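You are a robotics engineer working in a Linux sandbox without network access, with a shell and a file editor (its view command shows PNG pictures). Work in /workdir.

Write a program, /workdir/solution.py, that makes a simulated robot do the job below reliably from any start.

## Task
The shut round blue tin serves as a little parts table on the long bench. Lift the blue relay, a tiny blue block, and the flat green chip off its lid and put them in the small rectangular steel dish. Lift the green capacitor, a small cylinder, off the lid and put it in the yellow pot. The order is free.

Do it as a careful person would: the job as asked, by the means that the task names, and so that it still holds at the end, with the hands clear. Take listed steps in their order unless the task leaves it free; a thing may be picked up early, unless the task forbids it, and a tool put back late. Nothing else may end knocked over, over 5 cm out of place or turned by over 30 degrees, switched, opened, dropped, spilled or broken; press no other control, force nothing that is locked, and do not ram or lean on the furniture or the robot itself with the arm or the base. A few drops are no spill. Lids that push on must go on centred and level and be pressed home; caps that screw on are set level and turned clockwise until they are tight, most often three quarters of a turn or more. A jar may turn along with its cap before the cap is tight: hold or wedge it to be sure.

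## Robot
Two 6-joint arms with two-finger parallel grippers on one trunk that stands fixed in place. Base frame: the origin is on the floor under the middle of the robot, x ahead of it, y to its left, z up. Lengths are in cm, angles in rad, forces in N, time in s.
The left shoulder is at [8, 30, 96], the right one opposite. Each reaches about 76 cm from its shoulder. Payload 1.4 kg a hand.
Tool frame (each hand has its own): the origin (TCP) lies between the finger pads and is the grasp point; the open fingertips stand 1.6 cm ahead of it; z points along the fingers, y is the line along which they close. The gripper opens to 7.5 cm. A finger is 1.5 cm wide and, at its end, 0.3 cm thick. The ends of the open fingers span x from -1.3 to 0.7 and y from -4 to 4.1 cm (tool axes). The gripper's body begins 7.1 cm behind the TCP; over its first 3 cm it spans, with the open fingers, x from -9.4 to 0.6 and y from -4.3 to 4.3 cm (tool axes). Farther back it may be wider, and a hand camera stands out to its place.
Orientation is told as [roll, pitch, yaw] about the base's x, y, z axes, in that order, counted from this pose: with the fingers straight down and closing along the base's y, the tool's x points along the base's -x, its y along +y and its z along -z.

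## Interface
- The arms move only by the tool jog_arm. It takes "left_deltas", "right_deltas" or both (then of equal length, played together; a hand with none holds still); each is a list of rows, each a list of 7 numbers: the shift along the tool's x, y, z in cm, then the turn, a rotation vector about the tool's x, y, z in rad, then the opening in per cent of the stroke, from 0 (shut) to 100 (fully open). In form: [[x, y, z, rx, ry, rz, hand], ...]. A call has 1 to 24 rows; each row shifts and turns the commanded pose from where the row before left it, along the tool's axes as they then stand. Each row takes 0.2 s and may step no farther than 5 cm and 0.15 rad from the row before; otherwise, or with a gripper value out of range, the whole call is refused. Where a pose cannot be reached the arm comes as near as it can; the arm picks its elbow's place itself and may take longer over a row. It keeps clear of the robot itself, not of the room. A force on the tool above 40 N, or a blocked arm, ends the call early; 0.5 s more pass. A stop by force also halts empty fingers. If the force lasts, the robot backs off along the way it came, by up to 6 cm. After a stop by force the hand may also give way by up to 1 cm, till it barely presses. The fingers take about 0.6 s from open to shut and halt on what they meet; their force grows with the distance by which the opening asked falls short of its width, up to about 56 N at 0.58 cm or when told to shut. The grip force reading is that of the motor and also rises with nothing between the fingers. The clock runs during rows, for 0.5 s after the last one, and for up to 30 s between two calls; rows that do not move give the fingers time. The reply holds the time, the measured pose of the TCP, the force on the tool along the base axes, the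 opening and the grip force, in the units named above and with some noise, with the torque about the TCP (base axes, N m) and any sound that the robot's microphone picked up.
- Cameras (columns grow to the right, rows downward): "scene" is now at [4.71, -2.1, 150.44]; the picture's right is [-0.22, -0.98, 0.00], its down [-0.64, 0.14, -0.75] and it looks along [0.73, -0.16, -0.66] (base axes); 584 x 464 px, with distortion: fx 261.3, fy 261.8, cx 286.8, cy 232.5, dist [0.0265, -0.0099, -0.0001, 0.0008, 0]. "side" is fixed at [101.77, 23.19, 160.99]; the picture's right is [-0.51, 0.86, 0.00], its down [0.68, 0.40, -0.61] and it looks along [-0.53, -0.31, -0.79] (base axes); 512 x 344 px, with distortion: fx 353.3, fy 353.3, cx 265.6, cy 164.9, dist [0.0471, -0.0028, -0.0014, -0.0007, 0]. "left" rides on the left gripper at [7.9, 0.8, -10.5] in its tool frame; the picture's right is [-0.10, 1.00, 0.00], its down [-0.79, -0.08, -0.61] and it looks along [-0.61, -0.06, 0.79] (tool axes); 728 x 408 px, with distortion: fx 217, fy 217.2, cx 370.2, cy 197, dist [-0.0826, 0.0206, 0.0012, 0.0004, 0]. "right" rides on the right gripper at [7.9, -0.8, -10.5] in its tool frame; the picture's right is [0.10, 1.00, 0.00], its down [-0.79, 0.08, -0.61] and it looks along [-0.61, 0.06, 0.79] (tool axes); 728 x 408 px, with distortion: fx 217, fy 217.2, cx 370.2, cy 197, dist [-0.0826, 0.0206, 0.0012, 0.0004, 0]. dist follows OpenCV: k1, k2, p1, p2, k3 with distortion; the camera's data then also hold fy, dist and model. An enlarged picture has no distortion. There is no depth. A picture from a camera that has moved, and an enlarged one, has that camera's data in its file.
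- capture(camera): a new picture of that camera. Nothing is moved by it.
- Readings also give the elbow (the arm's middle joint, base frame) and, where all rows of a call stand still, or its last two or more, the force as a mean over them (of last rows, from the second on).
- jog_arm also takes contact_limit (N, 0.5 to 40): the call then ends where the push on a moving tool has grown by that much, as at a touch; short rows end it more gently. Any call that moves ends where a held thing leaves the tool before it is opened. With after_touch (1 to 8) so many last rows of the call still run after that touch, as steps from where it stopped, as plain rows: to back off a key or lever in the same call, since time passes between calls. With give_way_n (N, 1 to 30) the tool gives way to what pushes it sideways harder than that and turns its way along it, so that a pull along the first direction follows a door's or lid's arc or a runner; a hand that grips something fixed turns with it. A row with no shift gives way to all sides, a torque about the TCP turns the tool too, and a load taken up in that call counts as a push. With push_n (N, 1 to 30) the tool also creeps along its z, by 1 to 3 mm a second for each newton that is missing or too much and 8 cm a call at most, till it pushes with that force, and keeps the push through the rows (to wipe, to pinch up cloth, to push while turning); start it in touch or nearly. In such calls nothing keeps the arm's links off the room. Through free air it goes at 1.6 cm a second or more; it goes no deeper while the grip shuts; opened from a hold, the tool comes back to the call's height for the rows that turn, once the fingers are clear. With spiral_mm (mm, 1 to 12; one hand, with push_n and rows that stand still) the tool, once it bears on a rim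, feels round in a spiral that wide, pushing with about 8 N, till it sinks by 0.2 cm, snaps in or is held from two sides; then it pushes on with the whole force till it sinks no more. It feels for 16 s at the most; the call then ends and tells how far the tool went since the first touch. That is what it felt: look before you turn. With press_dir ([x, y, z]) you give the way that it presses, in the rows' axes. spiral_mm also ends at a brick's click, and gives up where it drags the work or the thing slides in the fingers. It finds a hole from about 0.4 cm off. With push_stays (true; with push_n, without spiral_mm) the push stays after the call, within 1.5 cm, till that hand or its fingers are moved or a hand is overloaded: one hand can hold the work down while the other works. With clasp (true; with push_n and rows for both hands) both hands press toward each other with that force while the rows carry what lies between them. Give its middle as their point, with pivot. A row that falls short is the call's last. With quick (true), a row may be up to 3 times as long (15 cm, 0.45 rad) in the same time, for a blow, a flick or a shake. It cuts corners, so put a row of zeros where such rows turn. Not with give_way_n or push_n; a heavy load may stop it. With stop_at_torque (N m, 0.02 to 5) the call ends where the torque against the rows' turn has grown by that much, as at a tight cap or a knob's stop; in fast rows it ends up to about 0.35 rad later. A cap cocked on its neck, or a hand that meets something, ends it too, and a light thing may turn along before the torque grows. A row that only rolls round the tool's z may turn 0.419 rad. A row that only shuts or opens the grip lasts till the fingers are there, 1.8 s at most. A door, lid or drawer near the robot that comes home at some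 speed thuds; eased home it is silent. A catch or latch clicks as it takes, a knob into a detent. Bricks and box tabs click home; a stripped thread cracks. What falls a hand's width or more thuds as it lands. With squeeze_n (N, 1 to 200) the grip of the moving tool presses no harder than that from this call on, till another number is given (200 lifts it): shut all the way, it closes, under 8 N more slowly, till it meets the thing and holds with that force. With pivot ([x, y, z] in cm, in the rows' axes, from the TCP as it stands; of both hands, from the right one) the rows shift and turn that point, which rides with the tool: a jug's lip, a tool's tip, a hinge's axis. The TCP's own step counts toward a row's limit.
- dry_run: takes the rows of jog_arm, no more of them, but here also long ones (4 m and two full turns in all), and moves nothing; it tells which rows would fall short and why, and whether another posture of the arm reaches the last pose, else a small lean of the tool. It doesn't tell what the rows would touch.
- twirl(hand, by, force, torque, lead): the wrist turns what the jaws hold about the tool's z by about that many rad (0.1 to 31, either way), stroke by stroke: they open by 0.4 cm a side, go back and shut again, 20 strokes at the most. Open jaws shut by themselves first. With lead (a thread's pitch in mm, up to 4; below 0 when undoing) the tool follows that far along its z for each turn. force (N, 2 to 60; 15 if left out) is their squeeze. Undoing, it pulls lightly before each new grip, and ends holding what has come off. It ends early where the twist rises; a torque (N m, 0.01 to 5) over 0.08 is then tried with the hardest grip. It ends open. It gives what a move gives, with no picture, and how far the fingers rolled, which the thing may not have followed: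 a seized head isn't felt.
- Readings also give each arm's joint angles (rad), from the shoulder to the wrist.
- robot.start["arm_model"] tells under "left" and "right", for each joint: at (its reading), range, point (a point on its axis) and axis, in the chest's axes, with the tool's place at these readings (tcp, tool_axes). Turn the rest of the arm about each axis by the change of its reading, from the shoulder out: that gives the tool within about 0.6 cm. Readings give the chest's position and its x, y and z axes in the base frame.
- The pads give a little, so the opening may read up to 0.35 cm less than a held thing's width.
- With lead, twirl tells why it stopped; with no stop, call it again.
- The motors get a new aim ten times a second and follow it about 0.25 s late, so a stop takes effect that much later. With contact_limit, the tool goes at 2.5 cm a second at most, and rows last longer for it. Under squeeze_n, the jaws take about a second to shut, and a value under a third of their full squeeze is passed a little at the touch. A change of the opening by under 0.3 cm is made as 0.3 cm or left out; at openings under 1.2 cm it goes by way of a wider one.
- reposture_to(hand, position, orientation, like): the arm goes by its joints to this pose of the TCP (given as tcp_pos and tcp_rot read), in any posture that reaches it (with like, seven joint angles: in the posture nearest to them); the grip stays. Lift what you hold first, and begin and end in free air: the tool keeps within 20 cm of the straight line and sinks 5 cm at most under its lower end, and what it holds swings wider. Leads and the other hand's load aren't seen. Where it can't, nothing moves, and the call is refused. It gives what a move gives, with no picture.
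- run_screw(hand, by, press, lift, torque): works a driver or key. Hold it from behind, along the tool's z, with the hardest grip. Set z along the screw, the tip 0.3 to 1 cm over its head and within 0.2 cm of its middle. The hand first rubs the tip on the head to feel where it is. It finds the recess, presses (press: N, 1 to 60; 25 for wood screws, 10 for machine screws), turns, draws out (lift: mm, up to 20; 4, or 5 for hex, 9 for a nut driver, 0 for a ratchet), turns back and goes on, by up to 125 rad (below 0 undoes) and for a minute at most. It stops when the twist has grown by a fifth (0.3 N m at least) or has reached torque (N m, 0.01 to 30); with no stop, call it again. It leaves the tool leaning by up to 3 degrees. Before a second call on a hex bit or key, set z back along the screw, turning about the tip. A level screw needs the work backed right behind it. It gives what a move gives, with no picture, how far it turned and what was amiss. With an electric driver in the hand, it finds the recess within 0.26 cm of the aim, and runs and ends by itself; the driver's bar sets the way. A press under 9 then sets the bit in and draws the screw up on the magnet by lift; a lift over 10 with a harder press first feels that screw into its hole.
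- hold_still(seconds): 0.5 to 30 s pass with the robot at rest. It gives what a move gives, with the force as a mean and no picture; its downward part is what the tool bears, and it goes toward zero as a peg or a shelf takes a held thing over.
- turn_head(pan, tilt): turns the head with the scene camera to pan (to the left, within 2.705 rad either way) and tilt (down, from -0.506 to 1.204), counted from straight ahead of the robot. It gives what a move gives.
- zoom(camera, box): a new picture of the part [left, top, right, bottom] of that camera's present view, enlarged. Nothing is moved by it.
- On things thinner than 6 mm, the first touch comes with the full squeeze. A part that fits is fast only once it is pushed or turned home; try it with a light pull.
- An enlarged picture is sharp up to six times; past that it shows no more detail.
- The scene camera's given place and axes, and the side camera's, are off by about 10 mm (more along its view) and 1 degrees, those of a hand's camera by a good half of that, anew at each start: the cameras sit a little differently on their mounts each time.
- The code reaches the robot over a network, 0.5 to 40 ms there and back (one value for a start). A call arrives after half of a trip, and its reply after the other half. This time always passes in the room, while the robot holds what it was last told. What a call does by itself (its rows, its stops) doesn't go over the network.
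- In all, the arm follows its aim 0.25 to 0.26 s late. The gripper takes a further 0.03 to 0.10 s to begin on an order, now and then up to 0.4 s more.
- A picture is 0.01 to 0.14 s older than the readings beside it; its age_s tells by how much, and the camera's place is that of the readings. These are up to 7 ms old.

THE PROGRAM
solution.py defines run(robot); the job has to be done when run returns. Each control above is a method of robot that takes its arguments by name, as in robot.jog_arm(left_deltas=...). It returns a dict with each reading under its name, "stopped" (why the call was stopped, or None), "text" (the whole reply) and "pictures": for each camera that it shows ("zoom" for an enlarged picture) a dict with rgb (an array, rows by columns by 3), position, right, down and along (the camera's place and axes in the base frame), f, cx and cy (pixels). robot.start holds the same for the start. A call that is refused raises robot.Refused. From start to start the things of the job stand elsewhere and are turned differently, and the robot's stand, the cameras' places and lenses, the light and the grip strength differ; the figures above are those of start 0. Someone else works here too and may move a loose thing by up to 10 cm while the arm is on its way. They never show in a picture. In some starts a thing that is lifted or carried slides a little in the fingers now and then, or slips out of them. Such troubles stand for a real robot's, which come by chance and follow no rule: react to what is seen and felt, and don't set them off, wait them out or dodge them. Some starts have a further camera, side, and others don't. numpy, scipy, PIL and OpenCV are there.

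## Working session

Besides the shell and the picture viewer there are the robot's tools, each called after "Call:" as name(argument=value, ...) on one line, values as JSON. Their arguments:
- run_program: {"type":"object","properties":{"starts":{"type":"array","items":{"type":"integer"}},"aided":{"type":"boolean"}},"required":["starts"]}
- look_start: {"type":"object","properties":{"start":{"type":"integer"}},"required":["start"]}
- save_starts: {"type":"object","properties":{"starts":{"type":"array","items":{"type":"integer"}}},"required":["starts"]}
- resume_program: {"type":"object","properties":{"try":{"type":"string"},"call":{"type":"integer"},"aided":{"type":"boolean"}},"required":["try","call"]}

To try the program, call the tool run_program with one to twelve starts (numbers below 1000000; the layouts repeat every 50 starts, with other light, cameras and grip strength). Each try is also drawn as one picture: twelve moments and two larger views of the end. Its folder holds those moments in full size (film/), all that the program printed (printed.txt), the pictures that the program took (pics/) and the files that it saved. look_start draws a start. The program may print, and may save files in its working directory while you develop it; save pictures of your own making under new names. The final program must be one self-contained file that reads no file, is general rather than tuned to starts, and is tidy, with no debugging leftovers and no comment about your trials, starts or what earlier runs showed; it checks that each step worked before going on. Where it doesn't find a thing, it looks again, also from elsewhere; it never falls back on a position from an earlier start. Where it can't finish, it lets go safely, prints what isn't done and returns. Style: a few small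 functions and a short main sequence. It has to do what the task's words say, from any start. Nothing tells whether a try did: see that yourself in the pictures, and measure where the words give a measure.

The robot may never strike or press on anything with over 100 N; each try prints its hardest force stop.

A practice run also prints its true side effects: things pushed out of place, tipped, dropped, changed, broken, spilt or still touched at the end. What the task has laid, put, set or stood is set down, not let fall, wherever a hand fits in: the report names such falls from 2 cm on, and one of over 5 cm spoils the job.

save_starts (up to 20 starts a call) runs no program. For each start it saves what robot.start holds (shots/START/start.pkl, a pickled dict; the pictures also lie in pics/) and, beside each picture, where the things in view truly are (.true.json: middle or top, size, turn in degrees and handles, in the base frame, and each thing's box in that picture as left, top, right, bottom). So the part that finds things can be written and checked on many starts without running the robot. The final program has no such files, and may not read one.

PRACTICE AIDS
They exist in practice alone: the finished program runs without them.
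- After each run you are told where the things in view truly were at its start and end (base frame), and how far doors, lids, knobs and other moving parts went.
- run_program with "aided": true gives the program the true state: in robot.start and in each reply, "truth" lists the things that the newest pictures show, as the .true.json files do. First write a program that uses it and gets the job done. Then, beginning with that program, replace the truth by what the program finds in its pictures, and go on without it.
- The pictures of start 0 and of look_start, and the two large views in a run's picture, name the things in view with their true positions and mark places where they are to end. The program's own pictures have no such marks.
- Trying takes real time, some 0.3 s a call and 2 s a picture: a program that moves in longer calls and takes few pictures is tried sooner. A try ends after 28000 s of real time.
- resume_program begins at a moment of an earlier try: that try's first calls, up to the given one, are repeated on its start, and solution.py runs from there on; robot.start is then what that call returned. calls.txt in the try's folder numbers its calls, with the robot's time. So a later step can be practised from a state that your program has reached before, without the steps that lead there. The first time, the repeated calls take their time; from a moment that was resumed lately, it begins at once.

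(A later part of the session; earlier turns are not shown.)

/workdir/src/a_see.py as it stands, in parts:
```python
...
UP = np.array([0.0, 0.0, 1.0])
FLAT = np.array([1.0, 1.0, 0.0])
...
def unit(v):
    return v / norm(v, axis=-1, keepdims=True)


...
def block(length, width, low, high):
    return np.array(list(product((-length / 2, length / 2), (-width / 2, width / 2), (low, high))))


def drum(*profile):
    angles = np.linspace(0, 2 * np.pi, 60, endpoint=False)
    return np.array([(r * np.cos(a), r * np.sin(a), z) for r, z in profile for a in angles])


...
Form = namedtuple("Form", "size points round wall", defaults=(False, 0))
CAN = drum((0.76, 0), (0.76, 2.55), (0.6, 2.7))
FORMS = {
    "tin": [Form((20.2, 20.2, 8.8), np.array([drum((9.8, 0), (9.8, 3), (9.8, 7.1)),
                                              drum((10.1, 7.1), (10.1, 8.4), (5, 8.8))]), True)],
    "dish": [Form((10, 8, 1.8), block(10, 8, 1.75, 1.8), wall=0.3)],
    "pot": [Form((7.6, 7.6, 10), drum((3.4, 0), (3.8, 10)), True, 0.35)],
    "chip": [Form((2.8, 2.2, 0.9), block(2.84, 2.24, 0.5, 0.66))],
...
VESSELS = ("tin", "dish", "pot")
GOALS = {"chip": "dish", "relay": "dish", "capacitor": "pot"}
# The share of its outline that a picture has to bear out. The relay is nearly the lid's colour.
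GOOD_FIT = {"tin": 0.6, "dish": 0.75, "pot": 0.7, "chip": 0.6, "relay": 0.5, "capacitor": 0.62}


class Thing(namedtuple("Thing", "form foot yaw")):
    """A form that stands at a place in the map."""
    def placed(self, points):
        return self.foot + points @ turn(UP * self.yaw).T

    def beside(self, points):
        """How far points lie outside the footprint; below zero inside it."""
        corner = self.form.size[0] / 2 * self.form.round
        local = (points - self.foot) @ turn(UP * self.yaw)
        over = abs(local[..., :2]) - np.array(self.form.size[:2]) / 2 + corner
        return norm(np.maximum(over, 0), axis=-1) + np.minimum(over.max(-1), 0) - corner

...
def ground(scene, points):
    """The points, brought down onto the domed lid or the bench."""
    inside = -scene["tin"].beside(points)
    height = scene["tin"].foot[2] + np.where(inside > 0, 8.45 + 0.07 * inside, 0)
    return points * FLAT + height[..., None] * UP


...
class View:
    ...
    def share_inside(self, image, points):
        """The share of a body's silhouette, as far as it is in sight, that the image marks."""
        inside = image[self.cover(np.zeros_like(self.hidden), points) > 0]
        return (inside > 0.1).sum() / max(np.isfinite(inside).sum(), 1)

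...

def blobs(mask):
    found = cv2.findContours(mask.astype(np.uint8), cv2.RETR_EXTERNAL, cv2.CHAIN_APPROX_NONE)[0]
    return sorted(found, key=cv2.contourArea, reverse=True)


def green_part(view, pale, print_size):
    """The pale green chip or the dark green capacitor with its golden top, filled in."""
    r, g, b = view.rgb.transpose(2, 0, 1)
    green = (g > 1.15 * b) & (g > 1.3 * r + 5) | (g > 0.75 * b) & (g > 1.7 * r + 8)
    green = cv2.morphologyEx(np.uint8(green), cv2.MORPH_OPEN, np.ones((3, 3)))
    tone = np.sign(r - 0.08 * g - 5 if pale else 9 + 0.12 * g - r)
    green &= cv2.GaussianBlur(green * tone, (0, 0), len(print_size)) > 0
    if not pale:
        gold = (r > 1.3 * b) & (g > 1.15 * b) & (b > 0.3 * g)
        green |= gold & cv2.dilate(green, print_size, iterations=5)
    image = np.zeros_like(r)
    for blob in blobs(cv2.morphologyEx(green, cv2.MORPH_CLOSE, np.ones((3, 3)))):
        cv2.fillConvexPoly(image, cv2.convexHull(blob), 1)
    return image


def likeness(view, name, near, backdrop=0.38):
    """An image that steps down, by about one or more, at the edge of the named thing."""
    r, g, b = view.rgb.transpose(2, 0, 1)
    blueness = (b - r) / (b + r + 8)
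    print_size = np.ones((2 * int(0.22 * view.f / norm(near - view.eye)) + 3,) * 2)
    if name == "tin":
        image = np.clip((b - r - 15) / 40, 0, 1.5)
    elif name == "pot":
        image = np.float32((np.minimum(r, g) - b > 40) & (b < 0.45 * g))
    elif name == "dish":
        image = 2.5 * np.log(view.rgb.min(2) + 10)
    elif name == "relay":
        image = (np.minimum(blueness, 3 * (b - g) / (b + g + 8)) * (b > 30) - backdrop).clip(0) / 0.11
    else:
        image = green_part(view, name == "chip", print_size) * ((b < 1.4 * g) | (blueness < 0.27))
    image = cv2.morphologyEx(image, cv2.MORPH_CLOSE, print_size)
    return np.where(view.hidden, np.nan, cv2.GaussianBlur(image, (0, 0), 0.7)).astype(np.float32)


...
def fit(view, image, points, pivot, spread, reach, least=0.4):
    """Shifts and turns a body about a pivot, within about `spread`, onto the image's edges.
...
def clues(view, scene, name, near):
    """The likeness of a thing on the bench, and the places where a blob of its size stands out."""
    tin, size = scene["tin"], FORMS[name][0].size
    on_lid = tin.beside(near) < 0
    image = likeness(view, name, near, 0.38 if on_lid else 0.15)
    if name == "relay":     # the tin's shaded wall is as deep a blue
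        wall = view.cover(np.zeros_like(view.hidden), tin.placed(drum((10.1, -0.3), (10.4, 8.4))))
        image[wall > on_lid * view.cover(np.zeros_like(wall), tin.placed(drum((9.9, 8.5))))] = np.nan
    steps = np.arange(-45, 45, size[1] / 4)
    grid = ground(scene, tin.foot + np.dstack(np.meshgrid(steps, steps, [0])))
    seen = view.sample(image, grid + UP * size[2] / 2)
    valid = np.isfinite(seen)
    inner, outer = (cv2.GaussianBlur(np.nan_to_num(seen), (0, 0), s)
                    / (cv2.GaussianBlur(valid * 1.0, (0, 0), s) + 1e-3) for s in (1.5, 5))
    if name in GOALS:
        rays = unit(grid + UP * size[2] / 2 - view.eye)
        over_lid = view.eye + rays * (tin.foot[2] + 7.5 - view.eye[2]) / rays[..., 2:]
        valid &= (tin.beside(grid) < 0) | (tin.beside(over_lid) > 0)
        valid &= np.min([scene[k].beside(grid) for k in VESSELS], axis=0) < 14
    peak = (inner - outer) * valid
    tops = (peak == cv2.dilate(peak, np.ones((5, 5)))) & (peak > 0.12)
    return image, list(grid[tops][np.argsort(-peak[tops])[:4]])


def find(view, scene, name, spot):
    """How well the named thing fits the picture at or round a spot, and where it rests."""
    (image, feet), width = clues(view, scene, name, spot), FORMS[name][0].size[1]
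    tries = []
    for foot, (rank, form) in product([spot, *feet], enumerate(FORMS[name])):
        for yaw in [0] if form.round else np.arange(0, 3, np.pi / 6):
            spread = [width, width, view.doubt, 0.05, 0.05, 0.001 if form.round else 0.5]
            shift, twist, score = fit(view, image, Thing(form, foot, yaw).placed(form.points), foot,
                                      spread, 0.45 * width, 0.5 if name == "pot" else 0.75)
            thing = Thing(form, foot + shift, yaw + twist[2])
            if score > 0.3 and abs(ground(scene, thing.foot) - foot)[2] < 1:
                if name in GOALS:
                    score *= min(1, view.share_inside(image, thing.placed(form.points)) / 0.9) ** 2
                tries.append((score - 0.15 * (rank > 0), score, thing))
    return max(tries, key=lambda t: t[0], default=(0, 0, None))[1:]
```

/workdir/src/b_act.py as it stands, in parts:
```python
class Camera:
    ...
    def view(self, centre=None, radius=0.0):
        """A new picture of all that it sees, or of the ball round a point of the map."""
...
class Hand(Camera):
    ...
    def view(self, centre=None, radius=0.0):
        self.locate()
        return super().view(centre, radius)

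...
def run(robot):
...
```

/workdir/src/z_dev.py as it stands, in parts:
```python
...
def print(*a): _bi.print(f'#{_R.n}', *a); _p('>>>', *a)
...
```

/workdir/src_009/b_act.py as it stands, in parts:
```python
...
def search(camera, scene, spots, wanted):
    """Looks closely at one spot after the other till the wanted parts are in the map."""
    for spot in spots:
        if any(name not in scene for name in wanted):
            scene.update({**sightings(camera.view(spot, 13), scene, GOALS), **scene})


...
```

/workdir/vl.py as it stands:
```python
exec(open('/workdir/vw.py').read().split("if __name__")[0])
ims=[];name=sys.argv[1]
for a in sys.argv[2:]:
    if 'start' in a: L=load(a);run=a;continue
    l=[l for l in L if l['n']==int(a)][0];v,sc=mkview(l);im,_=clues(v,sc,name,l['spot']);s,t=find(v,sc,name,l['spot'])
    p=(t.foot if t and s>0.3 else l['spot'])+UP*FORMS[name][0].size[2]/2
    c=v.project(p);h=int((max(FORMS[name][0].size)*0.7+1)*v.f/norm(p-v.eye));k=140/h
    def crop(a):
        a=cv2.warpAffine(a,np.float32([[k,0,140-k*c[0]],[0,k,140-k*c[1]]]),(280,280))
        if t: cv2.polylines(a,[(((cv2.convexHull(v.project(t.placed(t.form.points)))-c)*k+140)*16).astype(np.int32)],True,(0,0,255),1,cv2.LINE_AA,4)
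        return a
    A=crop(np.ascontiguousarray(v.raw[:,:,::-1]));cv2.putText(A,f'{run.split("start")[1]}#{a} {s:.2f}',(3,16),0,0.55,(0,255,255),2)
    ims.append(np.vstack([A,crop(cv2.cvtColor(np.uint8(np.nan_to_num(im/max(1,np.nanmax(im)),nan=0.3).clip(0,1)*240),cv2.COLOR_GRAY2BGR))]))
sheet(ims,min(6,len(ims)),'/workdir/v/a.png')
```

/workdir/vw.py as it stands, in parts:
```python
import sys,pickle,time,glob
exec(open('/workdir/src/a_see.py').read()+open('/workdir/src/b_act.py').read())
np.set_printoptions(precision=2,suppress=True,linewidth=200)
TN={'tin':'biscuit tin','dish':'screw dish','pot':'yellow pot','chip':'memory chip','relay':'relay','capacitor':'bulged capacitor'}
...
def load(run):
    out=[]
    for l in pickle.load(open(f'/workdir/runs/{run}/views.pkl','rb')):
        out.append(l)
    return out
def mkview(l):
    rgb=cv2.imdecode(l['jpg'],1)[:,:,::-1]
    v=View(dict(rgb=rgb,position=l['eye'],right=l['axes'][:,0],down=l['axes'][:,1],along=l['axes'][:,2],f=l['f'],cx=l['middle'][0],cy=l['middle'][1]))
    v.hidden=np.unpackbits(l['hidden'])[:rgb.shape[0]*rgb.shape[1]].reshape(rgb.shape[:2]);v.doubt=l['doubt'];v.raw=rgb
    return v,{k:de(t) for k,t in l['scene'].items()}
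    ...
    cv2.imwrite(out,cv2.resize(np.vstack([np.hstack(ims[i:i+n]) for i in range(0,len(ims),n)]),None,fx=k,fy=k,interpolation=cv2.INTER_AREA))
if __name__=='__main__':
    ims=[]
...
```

View /workdir/v/a.png

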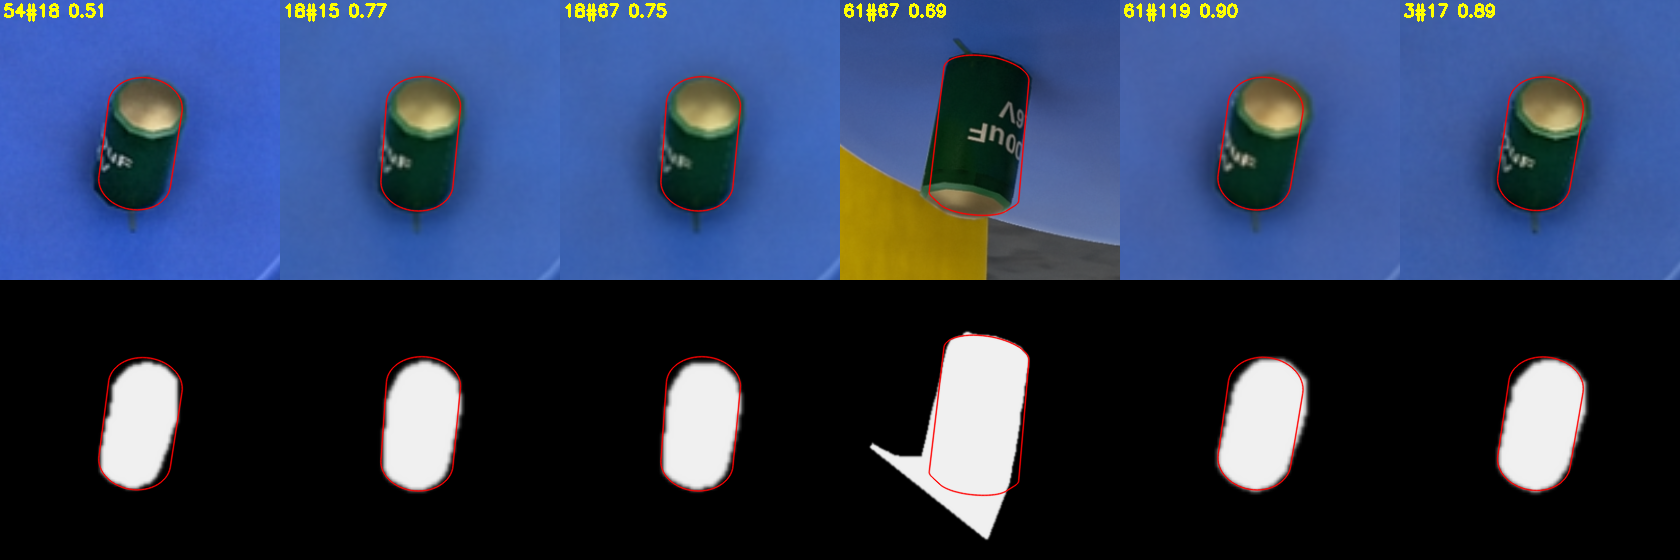

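```bash
cd /workdir && cat > ev.py <<'EOF'
# python ev.py NAME RUNS [OTHER]: re-run find(NAME) on the views logged for NAME (or OTHER)
exec(open('vw.py').read().split("if __name__")[0])
from multiprocessing import Pool
cv2.setNumThreads(1)
name=sys.argv[1]; runs=sorted(r[5:] for a in sys.argv[2].split(',') for r in glob.glob('runs/'+a)); other=sys.argv[3] if len(sys.argv)>3 else name
def true_foot(l,sc,name,L):
    t=l['truth'].get(TN[name]); tin=l['truth'][TN['tin']]
    if t['centre'][2]>90: t=L[-1]['truth'][TN[name]]
    if name in('chip','relay') and 'dish' in sc and t['centre'][2]<82: return ground(sc,sc['dish'].foot+np.array(t['centre'])-l['truth'][TN['dish']]['centre'])
    return ground(sc,sc['tin'].foot+np.array(t['centre'])-np.array(tin['centre']))
def job(run):
  out=[];L=load(run)
  for l in L:
    if other not in l['fits']: continue
    v,sc=mkview(l); c=true_foot(l,sc,name,L)
    s,t=find(v,sc,name,l['spot']); tol=1.5 if name in GOALS else 4
    out.append(dict(id=f"{run[1:3]}/{run.split('start')[1]}#{l['n']}",aimed=norm((l['spot']-c)*FLAT)<2*tol,s=s,ok=t is not None and norm((t.foot-c)*FLAT)<tol,err=norm((t.foot-c)*FLAT) if t else 99,form=t and [f is t.form for f in FORMS[name]].index(True),was=l['fits'][other][0],lid=c[2]-sc['tin'].foot[2]>5,head=l['eye'][2]>140))
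  return out
with Pool(2) as P: res=sum(P.map(job,runs,1),[])
f=lambda r:f"{r['id']}:{r['s']:.2f}"+(f"f{r['form']}" if r['form'] else '')
if other==name:
 for lid in (1,0):
  for head in (1,0):
    T=[r for r in res if r['aimed'] and r['ok'] and r['lid']==lid and r['head']==head]
    if T: print('lid' if lid else 'off','head' if head else 'hand',len(T),'score',np.percentile([r['s'] for r in T],[0,2,10,50]),'was',np.percentile([r['was'] for r in T],[0,2,10,50]),'forms',np.bincount([r['form'] for r in T]),'\n    low',*[f(r) for r in sorted(T,key=lambda r:r['s'])[:6]])
 print('missed',*[f(r) for r in res if r['aimed'] and not r['ok']][:20])
print('false',*[f(r)+f"({r['err']:.1f})" for r in sorted(res,key=lambda r:-r['s']) if not r['ok'] and r['s']>0.3][:14])
EOF
cp -r src src_014
python - <<'EOF'
p='/workdir/src/a_see.py'; s=open(p).read()
old=s[s.index('def green_part('):s.index('def likeness(')]
new='''def green_part(view, name, print_size):
    """The flat chip, which is lit from above, or the capacitor with its golden top, filled in."""
    r, g, b = view.rgb.transpose(2, 0, 1)
    green = opened((g > 1.15 * b) & (g > 1.3 * r + 5) | (g > 0.75 * b) & (g > 1.7 * r + 8))
    if name == "chip":
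        green &= cv2.GaussianBlur(green * np.sign(r - 0.08 * g - 5), (0, 0), len(print_size)) > 0
    else:
        gold = opened((r > 1.3 * b) & (g > 1.15 * b) & (b > 0.38 * g))
        green |= gold & cv2.dilate(green, print_size, iterations=5)
    image = np.zeros_like(r)
    for blob in blobs(cv2.morphologyEx(green, cv2.MORPH_CLOSE, np.ones((3, 3)))):
        cv2.fillConvexPoly(image, cv2.convexHull(blob), 1)
    return image


'''
s=s.replace(old,new)
s=s.replace('''def blobs(mask):''','''def opened(mask, size=3):
    return cv2.morphologyEx(np.uint8(mask), cv2.MORPH_OPEN, np.ones((size, size)))


def blobs(mask):''')
s=s.replace('''        image = green_part(view, name == "chip", print_size) * ((b < 1.4 * g) | (blueness < 0.27))
''','''        image = green_part(view, name, print_size) * ((b < 1.4 * g) | (blueness < 0.27))
        image = cv2.dilate(image, np.ones((3, 3)))      # the lid's blue bleeds into the edge
''')
open(p,'w').write(s)
EOF
time python ev.py capacitor '01[234]_start*'; python ev.py capacitor '01[34]_start*' chip;  python ev.py chip '01[234]_start*'
```

```text
lid head 105 score [0.63 0.67 0.72 0.81] was [0.51 0.63 0.73 0.83] forms [105] 
    low 13/28#18:0.63 12/16#106:0.64 13/28#116:0.66 12/7#63:0.69 12/7#62:0.69 12/16#62:0.69
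lid hand 245 score [0.44 0.71 0.78 0.88] was [0.49 0.65 0.76 0.9 ] forms [245] 
    low 12/7#28:0.44 12/7#27:0.51 14/57#63:0.65 14/57#67:0.69 13/59#118:0.70 12/7#22:0.71
off head 1 score [0.42 0.42 0.42 0.42] was [0.08 0.08 0.08 0.08] forms [1] 
    low 14/70#131:0.42
off hand 1 score [0.42 0.42 0.42 0.42] was [0.2 0.2 0.2 0.2] forms [0 1] 
    low 14/71#149:0.42f1
missed 12/14#145:0.00 12/15#140:0.00 12/16#144:0.00 12/17#143:0.00 12/18#161:0.40f1 12/19#146:0.00 12/20#143:0.00 12/21#146:0.00 12/3#147:0.00 12/4#146:0.00 12/5#146:0.00 12/7#146:0.00 13/22#141:0.00 13/23#150:0.00 13/24#140:0.00 13/25#100:0.00 13/25#146:0.00 13/26#143:0.00 13/27#142:0.00 13/28#155:0.54f1
false 13/28#155:0.54f1(15.5) 12/18#161:0.40f1(18.6)
false 14/72#45:0.65f1(9.9) 13/60#83:0.59f1(24.9) 14/64#123:0.58f1(26.3) 14/55#129:0.57f1(27.3) 14/55#86:0.54f1(26.2) 14/55#186:0.54f1(37.2) 13/24#138:0.52f1(46.8) 14/55#56:0.52f1(26.5) 13/61#57:0.52f1(22.1) 13/24#99:0.52f1(26.2) 14/55#133:0.52f1(27.2) 14/55#148:0.51f1(27.5) 13/28#26:0.51(25.4) 13/28#69:0.51f1(26.0)
lid head 37 score [0.48 0.5  0.56 0.65] was [0.79 0.83 0.88 0.91] forms [37] 
    low 13/61#13:0.48 12/16#17:0.50 12/3#15:0.52 14/71#22:0.52 14/55#12:0.58 13/22#14:0.59
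lid hand 112 score [0.52 0.73 0.92 0.94] was [0.45 0.72 0.92 0.94] forms [112] 
    low 13/61#34:0.52 14/65#57:0.70 13/25#36:0.71 12/19#39:0.79 14/65#52:0.87 12/19#28:0.91
off head 101 score [0.39 0.41 0.44 0.56] was [0.28 0.45 0.67 0.82] forms [101] 
    low 12/3#145:0.39 12/3#105:0.40 12/16#104:0.41 14/55#186:0.42 14/71#113:0.43 12/21#103:0.43
off hand 81 score [0.3  0.71 0.75 0.84] was [0.3  0.72 0.78 0.85] forms [81] 
    low 14/64#74:0.30 13/28#97:0.68 13/28#93:0.73 13/23#91:0.74 14/64#159:0.74 14/64#202:0.74
missed
false
real	0m21.605s
user	0m41.868s
sys	0m0.815s
```

```bash
cd /workdir && python - <<'EOF'
p='/workdir/src/a_see.py'; s=open(p).read()
s=s.replace('''        image = cv2.dilate(image, np.ones((3, 3)))      # the lid's blue bleeds into the edge
''','')
open(p,'w').write(s)
EOF
for g in 0.06 0.09; do sed -i "s/grain = max(0\.0[0-9]* if/grain = max($g if/" src/a_see.py; echo "#### $g"; for a in "capacitor 01[234]_start*" "capacitor 01[34]_start* chip" "chip 01[234]_start*" "chip 014_start* capacitor" "relay 01[234]_start*"; do echo "= $a"; set -f; python ev.py $a | grep -v "^missed 12/14" | cut -c1-200; set +f; done; done
```

```text
#### 0.06
= capacitor 01[234]_start*
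lid head 105 score [0.55 0.65 0.76 0.84] was [0.51 0.63 0.73 0.83] forms [105] 
    low 14/54#18:0.55 12/7#62:0.63 12/7#63:0.65 13/59#59:0.70 12/20#62:0.73 13/24#59:0.73
lid hand 245 score [0.46 0.68 0.8  0.91] was [0.49 0.65 0.76 0.9 ] forms [245] 
    low 12/7#28:0.46 12/7#27:0.52 14/57#63:0.62 13/59#118:0.66 13/25#78:0.67 12/5#124:0.68
off head 1 score [0.75 0.75 0.75 0.75] was [0.08 0.08 0.08 0.08] forms [1] 
    low 14/70#131:0.75
off hand 1 score [0.62 0.62 0.62 0.62] was [0.2 0.2 0.2 0.2] forms [0 1] 
    low 14/71#149:0.62f1
false 13/28#155:0.54f1(15.5)
= capacitor 01[34]_start* chip
false 14/72#45:0.59f1(9.9) 14/55#86:0.59f1(26.3) 14/55#56:0.59f1(26.5) 14/64#123:0.59f1(26.5) 14/55#186:0.58f1(37.3) 14/55#148:0.58f1(26.6) 14/55#129:0.58f1(27.4) 13/27#33:0.49f1(12.0) 13/60#83:0.48f1
= chip 01[234]_start*
lid head 37 score [0.79 0.83 0.88 0.91] was [0.79 0.83 0.88 0.91] forms [37] 
    low 13/61#13:0.79 12/16#17:0.84 12/3#15:0.86 14/71#22:0.87 12/5#15:0.88 14/72#15:0.88
lid hand 112 score [0.45 0.72 0.92 0.94] was [0.45 0.72 0.92 0.94] forms [112] 
    low 13/61#34:0.45 13/25#36:0.64 14/65#57:0.70 12/19#39:0.79 14/65#52:0.87 12/4#34:0.90
off head 101 score [0.28 0.45 0.67 0.82] was [0.28 0.45 0.67 0.82] forms [101] 
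    low 14/64#153:0.28 14/64#152:0.29 14/64#197:0.45 14/64#196:0.51 12/3#105:0.65 12/3#145:0.65
off hand 81 score [0.3  0.72 0.78 0.85] was [0.3  0.72 0.78 0.85] forms [81] 
    low 14/64#74:0.30 13/28#97:0.70 12/19#87:0.74 14/64#114:0.74 14/64#202:0.74 14/64#159:0.74
missed
false
= chip 014_start* capacitor
false 14/72#22:0.64(25.4) 14/72#27:0.56(14.2) 14/72#32:0.50(12.8) 14/72#37:0.46(13.1) 14/68#26:0.45(31.8) 14/68#31:0.38(47.0) 14/68#152:0.36(42.6)
= relay 01[234]_start*
lid head 71 score [0.73 0.76 0.78 0.86] was [0.73 0.76 0.78 0.86] forms [70  0  1] 
    low 12/20#19:0.73 12/7#61:0.75 13/28#70:0.76 13/24#58:0.76 13/24#16:0.77 13/23#15:0.78
lid hand 181 score [0.71 0.75 0.79 0.86] was [0.71 0.75 0.79 0.86] forms [181] 
    low 12/19#19:0.71 14/64#65:0.72 14/53#79:0.73 13/61#76:0.75 14/72#21:0.76 14/68#88:0.76
off head 62 score [0.71 0.71 0.76 0.86] was [0.71 0.71 0.76 0.86] forms [61  1] 
    low 14/55#149:0.71 14/55#187:0.71 12/7#107:0.72 13/26#103:0.73 12/19#107:0.74 13/26#142:0.74
off hand 14 score [0.3  0.4  0.68 0.87] was [0.3  0.4  0.68 0.87] forms [8 6] 
    low 14/64#99:0.30 14/65#117:0.67 14/64#111:0.70 14/65#113:0.78 14/64#128:0.80 14/64#95:0.82
missed 13/28#31:0.00 14/57#62:0.87 14/64#115:0.57f1
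false 14/57#62:0.87(5.6) 14/57#66:0.86(5.5) 14/57#101:0.81(15.3) 14/57#145:0.80(15.3) 14/64#115:0.57f1(2.3) 14/53#99:0.54(27.0) 14/53#148:0.50(24.3) 14/53#147:0.50(21.3) 14/53#146:0.49(21.3) 14/53#142
#### 0.09
= capacitor 01[234]_start*
lid head 105 score [0.68 0.77 0.83 0.9 ] was [0.51 0.63 0.73 0.83] forms [105] 
    low 14/54#18:0.68 12/7#62:0.75 12/7#63:0.77 13/59#59:0.79 13/24#59:0.80 13/59#15:0.82
lid hand 245 score [0.55 0.8  0.88 0.93] was [0.49 0.65 0.76 0.9 ] forms [245] 
    low 12/7#27:0.55 12/7#28:0.55 14/57#63:0.69 13/59#118:0.79 13/25#78:0.80 14/57#67:0.80
off head 1 score [0.8 0.8 0.8 0.8] was [0.08 0.08 0.08 0.08] forms [1] 
    low 14/70#131:0.80
off hand 1 score [0.75 0.75 0.75 0.75] was [0.2 0.2 0.2 0.2] forms [0 1] 
    low 14/71#149:0.75f1
false 13/28#155:0.56f1(15.5)
= capacitor 01[34]_start* chip
false 14/55#129:0.63f1(27.4) 14/64#123:0.62f1(26.4) 14/55#86:0.62f1(26.3) 14/55#56:0.62f1(26.5) 14/55#186:0.61f1(37.3) 14/72#45:0.61f1(9.9) 14/55#148:0.60f1(26.6) 14/68#101:0.57f1(29.5) 13/62#85:0.56f
= chip 01[234]_start*
lid head 37 score [0.87 0.9  0.93 0.95] was [0.79 0.83 0.88 0.91] forms [37] 
    low 13/61#13:0.87 12/3#15:0.91 12/16#17:0.91 14/71#22:0.92 14/74#13:0.93 13/22#14:0.93
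lid hand 112 score [0.46 0.74 0.94 0.96] was [0.45 0.72 0.92 0.94] forms [112] 
    low 13/61#34:0.46 13/25#36:0.67 14/65#57:0.72 12/19#39:0.81 14/65#52:0.88 12/3#35:0.93
off head 101 score [0.29 0.48 0.73 0.87] was [0.28 0.45 0.67 0.82] forms [101] 
    low 14/64#153:0.29 14/64#152:0.31 14/64#197:0.48 14/64#196:0.52 12/3#105:0.69 12/3#145:0.69
off hand 81 score [0.3  0.75 0.81 0.87] was [0.3  0.72 0.78 0.85] forms [81] 
    low 14/64#74:0.30 13/28#97:0.72 12/19#87:0.76 13/28#93:0.77 14/64#114:0.78 13/24#85:0.79
missed
false
= chip 014_start* capacitor
false 14/72#22:0.69(25.4) 14/72#27:0.63(14.1) 14/72#32:0.58(12.7) 14/72#37:0.54(13.1) 14/68#26:0.46(31.8) 14/68#152:0.46(42.7) 14/68#31:0.38(47.0) 14/71#150:0.31(32.9)
= relay 01[234]_start*
lid head 71 score [0.82 0.85 0.87 0.92] was [0.73 0.76 0.78 0.86] forms [69  0  2] 
    low 12/7#61:0.82 13/24#16:0.85 13/24#58:0.85 13/23#15:0.86 13/28#70:0.86 12/18#66:0.86
lid hand 181 score [0.77 0.81 0.83 0.91] was [0.71 0.75 0.79 0.86] forms [181] 
    low 12/19#19:0.77 12/7#21:0.81 14/68#88:0.81 13/61#76:0.81 14/53#79:0.81 14/72#21:0.81
off head 62 score [0.74 0.74 0.79 0.88] was [0.71 0.71 0.76 0.86] forms [61  1] 
    low 14/55#149:0.74 14/55#187:0.74 13/26#142:0.74 13/26#103:0.75 12/19#107:0.77 12/19#145:0.78
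off hand 14 score [0.35 0.45 0.73 0.89] was [0.3  0.4  0.68 0.87] forms [8 6] 
    low 14/64#99:0.35 14/64#111:0.73 14/65#117:0.74 14/65#113:0.75 14/64#128:0.83 14/64#95:0.87
missed 13/28#31:0.00 14/57#62:0.89 14/64#115:0.62f1
false 14/57#62:0.89(5.6) 14/57#66:0.89(5.6) 14/57#145:0.84(15.3) 14/57#101:0.83(15.3) 14/53#147:0.63(29.8) 14/64#115:0.62f1(2.3) 14/53#99:0.57(26.8) 14/53#148:0.53(24.3) 14/53#146:0.50(24.3) 14/53#142
```

```bash
cd /workdir && python vl.py relay 014_start53 147 99 014_start57 62 014_start64 99 115 && cp v/a.png v/b.png && python vl.py chip 014_start64 153 197 74 014_start72 22 27 && python -c "
import cv2,numpy as np
a=cv2.imread('v/a.png');b=cv2.imread('v/b.png');cv2.imwrite('v/a.png',np.vstack([b,a]))"
```

```text
(no output)
```

View /workdir/v/a.png

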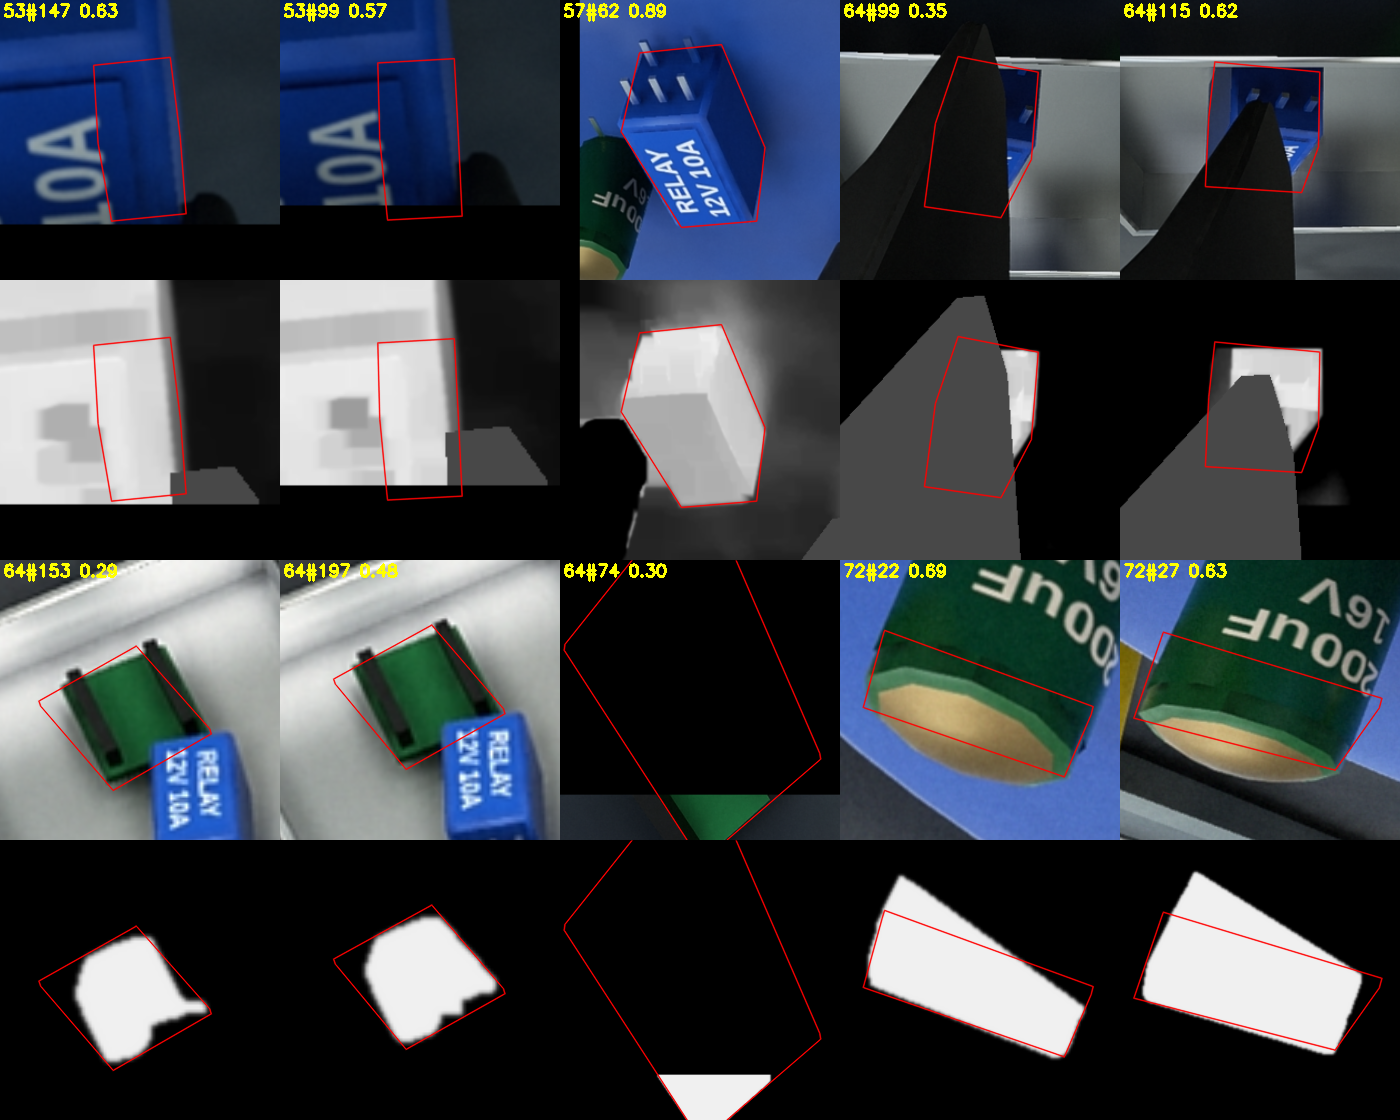

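```bash
cd /workdir && python - <<'EOF'
p='/workdir/src/a_see.py'; s=open(p).read()
s=s.replace('''CAN = drum((0.76, 0), (0.76, 2.55), (0.6, 2.7))
''','''CAN = drum((0.76, 0), (0.76, 2.55), (0.6, 2.7))
RIM = block(10, 8, 1.75, 1.8)
# The dish's outer walls show only where they mirror something light: none, one or all of them.
LIT_WALLS = [[], *(RIM[:, :2] > 0).T, *(RIM[:, :2] < 0).T, range(8)]
''')
s=s.replace('''    "dish": [Form((10, 8, 1.8), block(10, 8, 1.75, 1.8), wall=0.3)],
''','''    "dish": [Form((10, 8, 1.8), np.vstack([RIM, RIM[lit] * FLAT]), wall=0.3) for lit in LIT_WALLS],
''')
old=s[s.index('def find(view'):]
new='''def find(view, scene, name, spot):
    """How well the named thing fits the picture at or round a spot, and where it rests."""
    (image, feet), width = clues(view, scene, name, spot), FORMS[name][0].size[1]
    best = (0, None)
    for rank, form in enumerate(FORMS[name]):
        spread = [width, width, view.doubt, 0.05, 0.05, 0.001 if form.round else 0.5]
        for foot, yaw in product([spot, *feet], [0] if form.round else np.arange(0, 3, np.pi / 6)):
            shift, twist, score = fit(view, image, Thing(form, foot, yaw).placed(form.points), foot,
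                                      spread, 0.45 * width, 0.5 if name == "pot" else 0.75)
            thing = Thing(form, foot + shift, yaw + twist[2])
            if score > best[0] and abs(ground(scene, thing.foot) - foot)[2] < 1:
                if name in GOALS:
                    score *= min(1, view.share_inside(image, thing.placed(form.points)) / 0.9) ** 2
                best = max(best, (score - 0.08 * (rank > 0), thing), key=lambda t: t[0])
        if best[0] > SURE_FIT:
            break
    return best
'''
s=s.replace(old,new)
s=s.replace('''# The share of its outline that a picture has to bear out. The relay is nearly the lid's colour.
GOOD_FIT = {"tin": 0.6, "dish": 0.75, "pot": 0.7, "chip": 0.6, "relay": 0.5, "capacitor": 0.62}
''','''# The share of its outline that a picture has to bear out, and the share that ends a search.
GOOD_FIT = {"tin": 0.6, "dish": 0.72, "pot": 0.65, "chip": 0.62, "relay": 0.6, "capacitor": 0.62}
SURE_FIT = 0.8
''')
old=s[s.index('    if name in GOALS:\n        rays'):s.index('    peak = (inner')]
new='''    rays = unit(grid + UP * size[2] / 2 - view.eye)
    valid &= rays[..., 2] < -0.3        # a grazing view tells too little
    if name in GOALS:
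        over_lid = view.eye + rays * (tin.foot[2] + 7.5 - view.eye[2]) / rays[..., 2:]
        valid &= (tin.beside(grid) < 0) | (tin.beside(over_lid) > 0)
        valid &= np.min([scene[k].beside(grid) for k in VESSELS], axis=0) < 14
'''
s=s.replace(old,new)
open(p,'w').write(s)
EOF
set -f; for a in "dish 01[234]_start*" "pot 01[234]_start*" "relay 01[234]_start*" "capacitor 01[34]_start* chip" "chip 014_start* capacitor"; do echo "= $a"; python ev.py $a | cut -c1-260; done
```

```text
= dish 01[234]_start*
off head 142 score [0.8  0.93 0.97 0.99] was [0.66 0.91 0.97 0.99] forms [139   2   0   1] 
    low 14/66#28:0.80f3 14/66#13:0.82f1 14/66#20:0.85f1 14/53#11:0.95 12/14#13:0.95 14/53#54:0.96
off hand 143 score [0.91 0.93 0.97 0.99] was [0.91 0.93 0.97 0.99] forms [143] 
    low 12/4#80:0.91 12/4#38:0.92 13/61#88:0.92 13/24#84:0.93 12/17#89:0.93 13/28#52:0.93
missed
false 14/66#26:0.66(43.1) 14/68#10:0.64(51.4) 12/15#10:0.64(45.2) 14/64#12:0.63(49.5) 12/20#14:0.63(47.1) 12/5#12:0.63(48.4) 12/16#14:0.62(41.6) 14/65#12:0.62(45.0) 14/70#10:0.62(46.9) 14/74#10:0.62(43.4) 13/26#12:0.61(48.7) 12/19#10:0.61(50.2) 13/22#10:0.61(4
= pot 01[234]_start*
off head 139 score [0.91 0.93 0.94 0.96] was [0.91 0.93 0.94 0.96] forms [139] 
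    low 14/71#141:0.91 14/54#15:0.92 12/14#14:0.93 13/27#55:0.93 13/27#101:0.93 12/14#142:0.93
off hand 62 score [0.79 0.87 0.97 0.98] was [0.79 0.87 0.97 0.98] forms [62] 
    low 13/61#139:0.79 12/17#127:0.85 12/3#128:0.94 13/59#122:0.96 12/21#125:0.96 13/29#127:0.96
missed
false
= relay 01[234]_start*
lid head 71 score [0.79 0.82 0.86 0.92] was [0.73 0.76 0.78 0.86] forms [69  0  2] 
    low 13/61#14:0.79f2 12/19#14:0.82f2 12/7#61:0.82 13/24#16:0.85 13/24#58:0.85 13/23#15:0.86
lid hand 181 score [0.77 0.81 0.83 0.91] was [0.71 0.75 0.79 0.86] forms [181] 
    low 12/19#19:0.77 12/7#21:0.81 14/68#88:0.81 13/61#76:0.81 14/53#79:0.81 14/72#21:0.81
off head 62 score [0.74 0.75 0.79 0.88] was [0.71 0.71 0.76 0.86] forms [59  3] 
    low 13/26#142:0.74 13/26#103:0.75 12/19#107:0.77 14/55#187:0.78f1 12/19#145:0.78 12/7#107:0.79
off hand 14 score [0.35 0.45 0.73 0.85] was [0.3  0.4  0.68 0.87] forms [8 6] 
    low 14/64#99:0.35 14/64#111:0.73 14/65#117:0.74 14/65#113:0.75 14/64#128:0.83 14/55#120:0.84f1
missed 13/28#31:0.14 14/57#62:0.89 14/64#115:0.54f1
false 14/57#62:0.89(5.6) 14/57#66:0.89(5.6) 14/57#145:0.84(15.3) 14/57#101:0.83(15.3) 14/53#147:0.63(29.8) 14/53#99:0.57(26.8) 14/64#115:0.54f1(2.3) 14/53#148:0.53(24.3) 14/53#146:0.50(24.3)
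= capacitor 01[34]_start* chip
false 14/64#123:0.55f1(26.5) 14/55#129:0.55f1(27.4) 14/55#86:0.54f1(26.3) 14/55#56:0.54f1(26.5) 14/55#186:0.53f1(37.3) 14/72#45:0.53f1(9.9) 14/55#148:0.52f1(26.6) 13/28#26:0.51(25.5) 13/61#89:0.50(22.8) 14/68#101:0.49f1(29.5) 13/62#85:0.48f1(29.7) 13/60#83:0.4
= chip 014_start* capacitor
false 14/72#22:0.69(25.4) 14/72#27:0.63(14.1) 14/72#32:0.58(12.7) 14/72#37:0.54(13.1) 14/68#26:0.46(31.8) 14/68#152:0.46(42.7) 14/71#150:0.31(32.9)
```

```bash
cd /workdir && ls runs/013_start61 runs/013_start61/pics | head -30; sed -n 76,84p runs/013_start61/calls.txt | cut -c1-200
```

```text
runs/013_start61:
calls.txt
film
film.png
log.txt
pics
printed.txt
solution.py
views.pkl

runs/013_start61/pics:
000_left.json
000_left.png
000_right.json
000_right.png
000_scene.json
000_scene.png
000_side.json
000_side.png
002_zoom.json
002_zoom.png
006_zoom.json
006_zoom.png
010_zoom.json
010_zoom.png
011_zoom.json
011_zoom.png
012_zoom.json
012_zoom.png
013_zoom.json
76 74.2 s zoom
77 76.7 s jog_arm
78 80.0 s jog_arm
79 80.0 s zoom
80 80.0 s zoom
81 80.3 s zoom
82 83.6 s jog_arm
83 83.7 s zoom
84 83.7 s zoom
```

```bash
cd /workdir && cat > t14.py <<'EOF'
import sys,cv2,numpy as np,re
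ims=[]
for r in sys.argv[1:]:
    L=open(f'runs/{r}/log.txt').read()
    i=L.index('home_in left relay'); n=int(re.search(r'#(\d+) grip 0.00',L[i:])[1]); col=[]
    for k in (n-2,n+2):
        a=cv2.imread(f'runs/{r}/pics/{k:03d}_zoom.png')[90:250,284:444]; a=cv2.resize(a,None,fx=1.8,fy=1.8,interpolation=cv2.INTER_CUBIC)
        a=(255*(a/255.)**0.7).astype(np.uint8); cv2.putText(a,f'{r[1:3]}/{r.split("start")[1]}#{k}',(3,16),0,0.55,(0,255,255),2); col.append(a)
    ims.append(np.vstack(col))
cv2.imwrite('v/a.png',np.hstack(ims))
EOF
python t14.py 013_start61 012_start17 013_start24 013_start22 013_start60 012_start19
```

```text
[ WARN:0@0.020] global loadsave.cpp:275 findDecoder imread_('runs/013_start61/pics/079_zoom.png'): can't open/read file: check file path/integrity
Traceback (most recent call last):
  File "/workdir/t14.py", line 7, in <module>
    a=cv2.imread(f'runs/{r}/pics/{k:03d}_zoom.png')[90:250,284:444]; a=cv2.resize(a,None,fx=1.8,fy=1.8,interpolation=cv2.INTER_CUBIC)
      ~~~~~~~~~~~~~~~~~~~~~~~~~~~~~~~~~~~~~~~~~~~~~^^^^^^^^^^^^^^^^
TypeError: 'NoneType' object is not subscriptable
```

View /workdir/v/a.png

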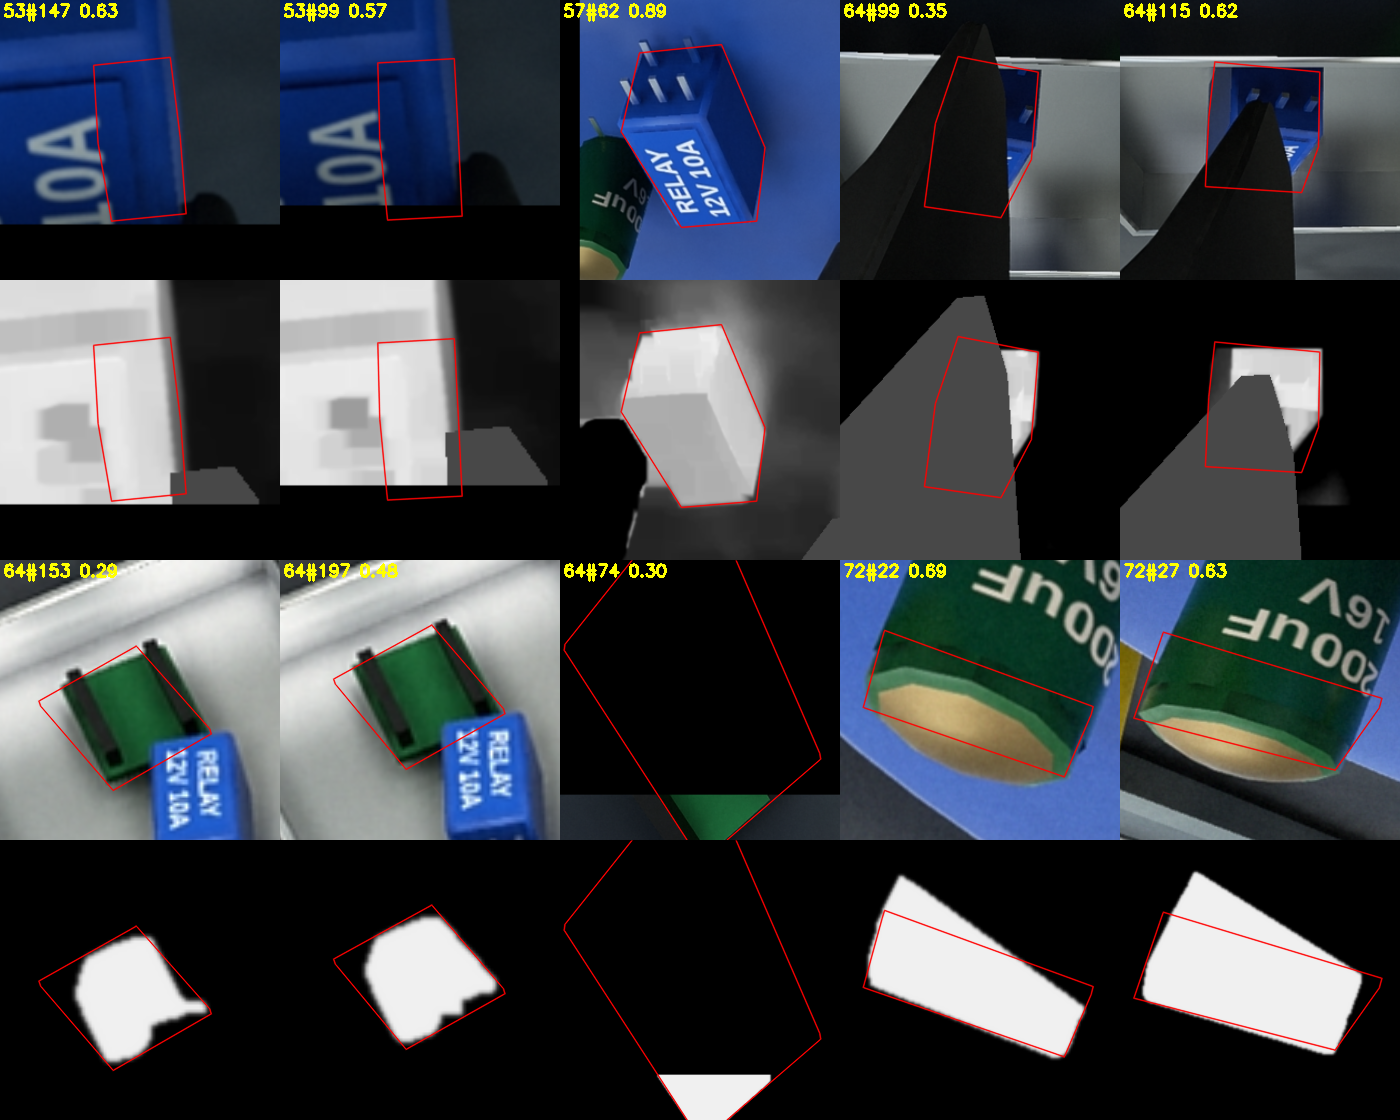

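```bash
cd /workdir && cat > t14.py <<'EOF'
exec(open('vw.py').read().split("if __name__")[0])
import re
ims=[]
for r in sys.argv[1:]:
    L=open(f'runs/{r}/log.txt').read(); V={l['n']:l for l in load(r)}
    i=L.index('home_in left relay'); n=int(re.search(r'#(\d+) grip 0.00',L[i:])[1]); col=[]
    for k in (n-2,n+2):
        a=cv2.imdecode(V[k]['jpg'],1)[100:240,294:434]; a=cv2.resize(a,None,fx=2,fy=2,interpolation=cv2.INTER_CUBIC)
        a=(255*(a/255.)**0.7).astype(np.uint8); cv2.putText(a,f'{r[1:3]}/{r.split("start")[1]}#{k}',(3,16),0,0.55,(0,255,255),2); col.append(a)
    ims.append(np.vstack(col))
cv2.imwrite('v/c.png',np.hstack(ims))
EOF
python t14.py 013_start61 012_start17 013_start24 013_start22 013_start60 012_start19
```

```text
(no output)
```

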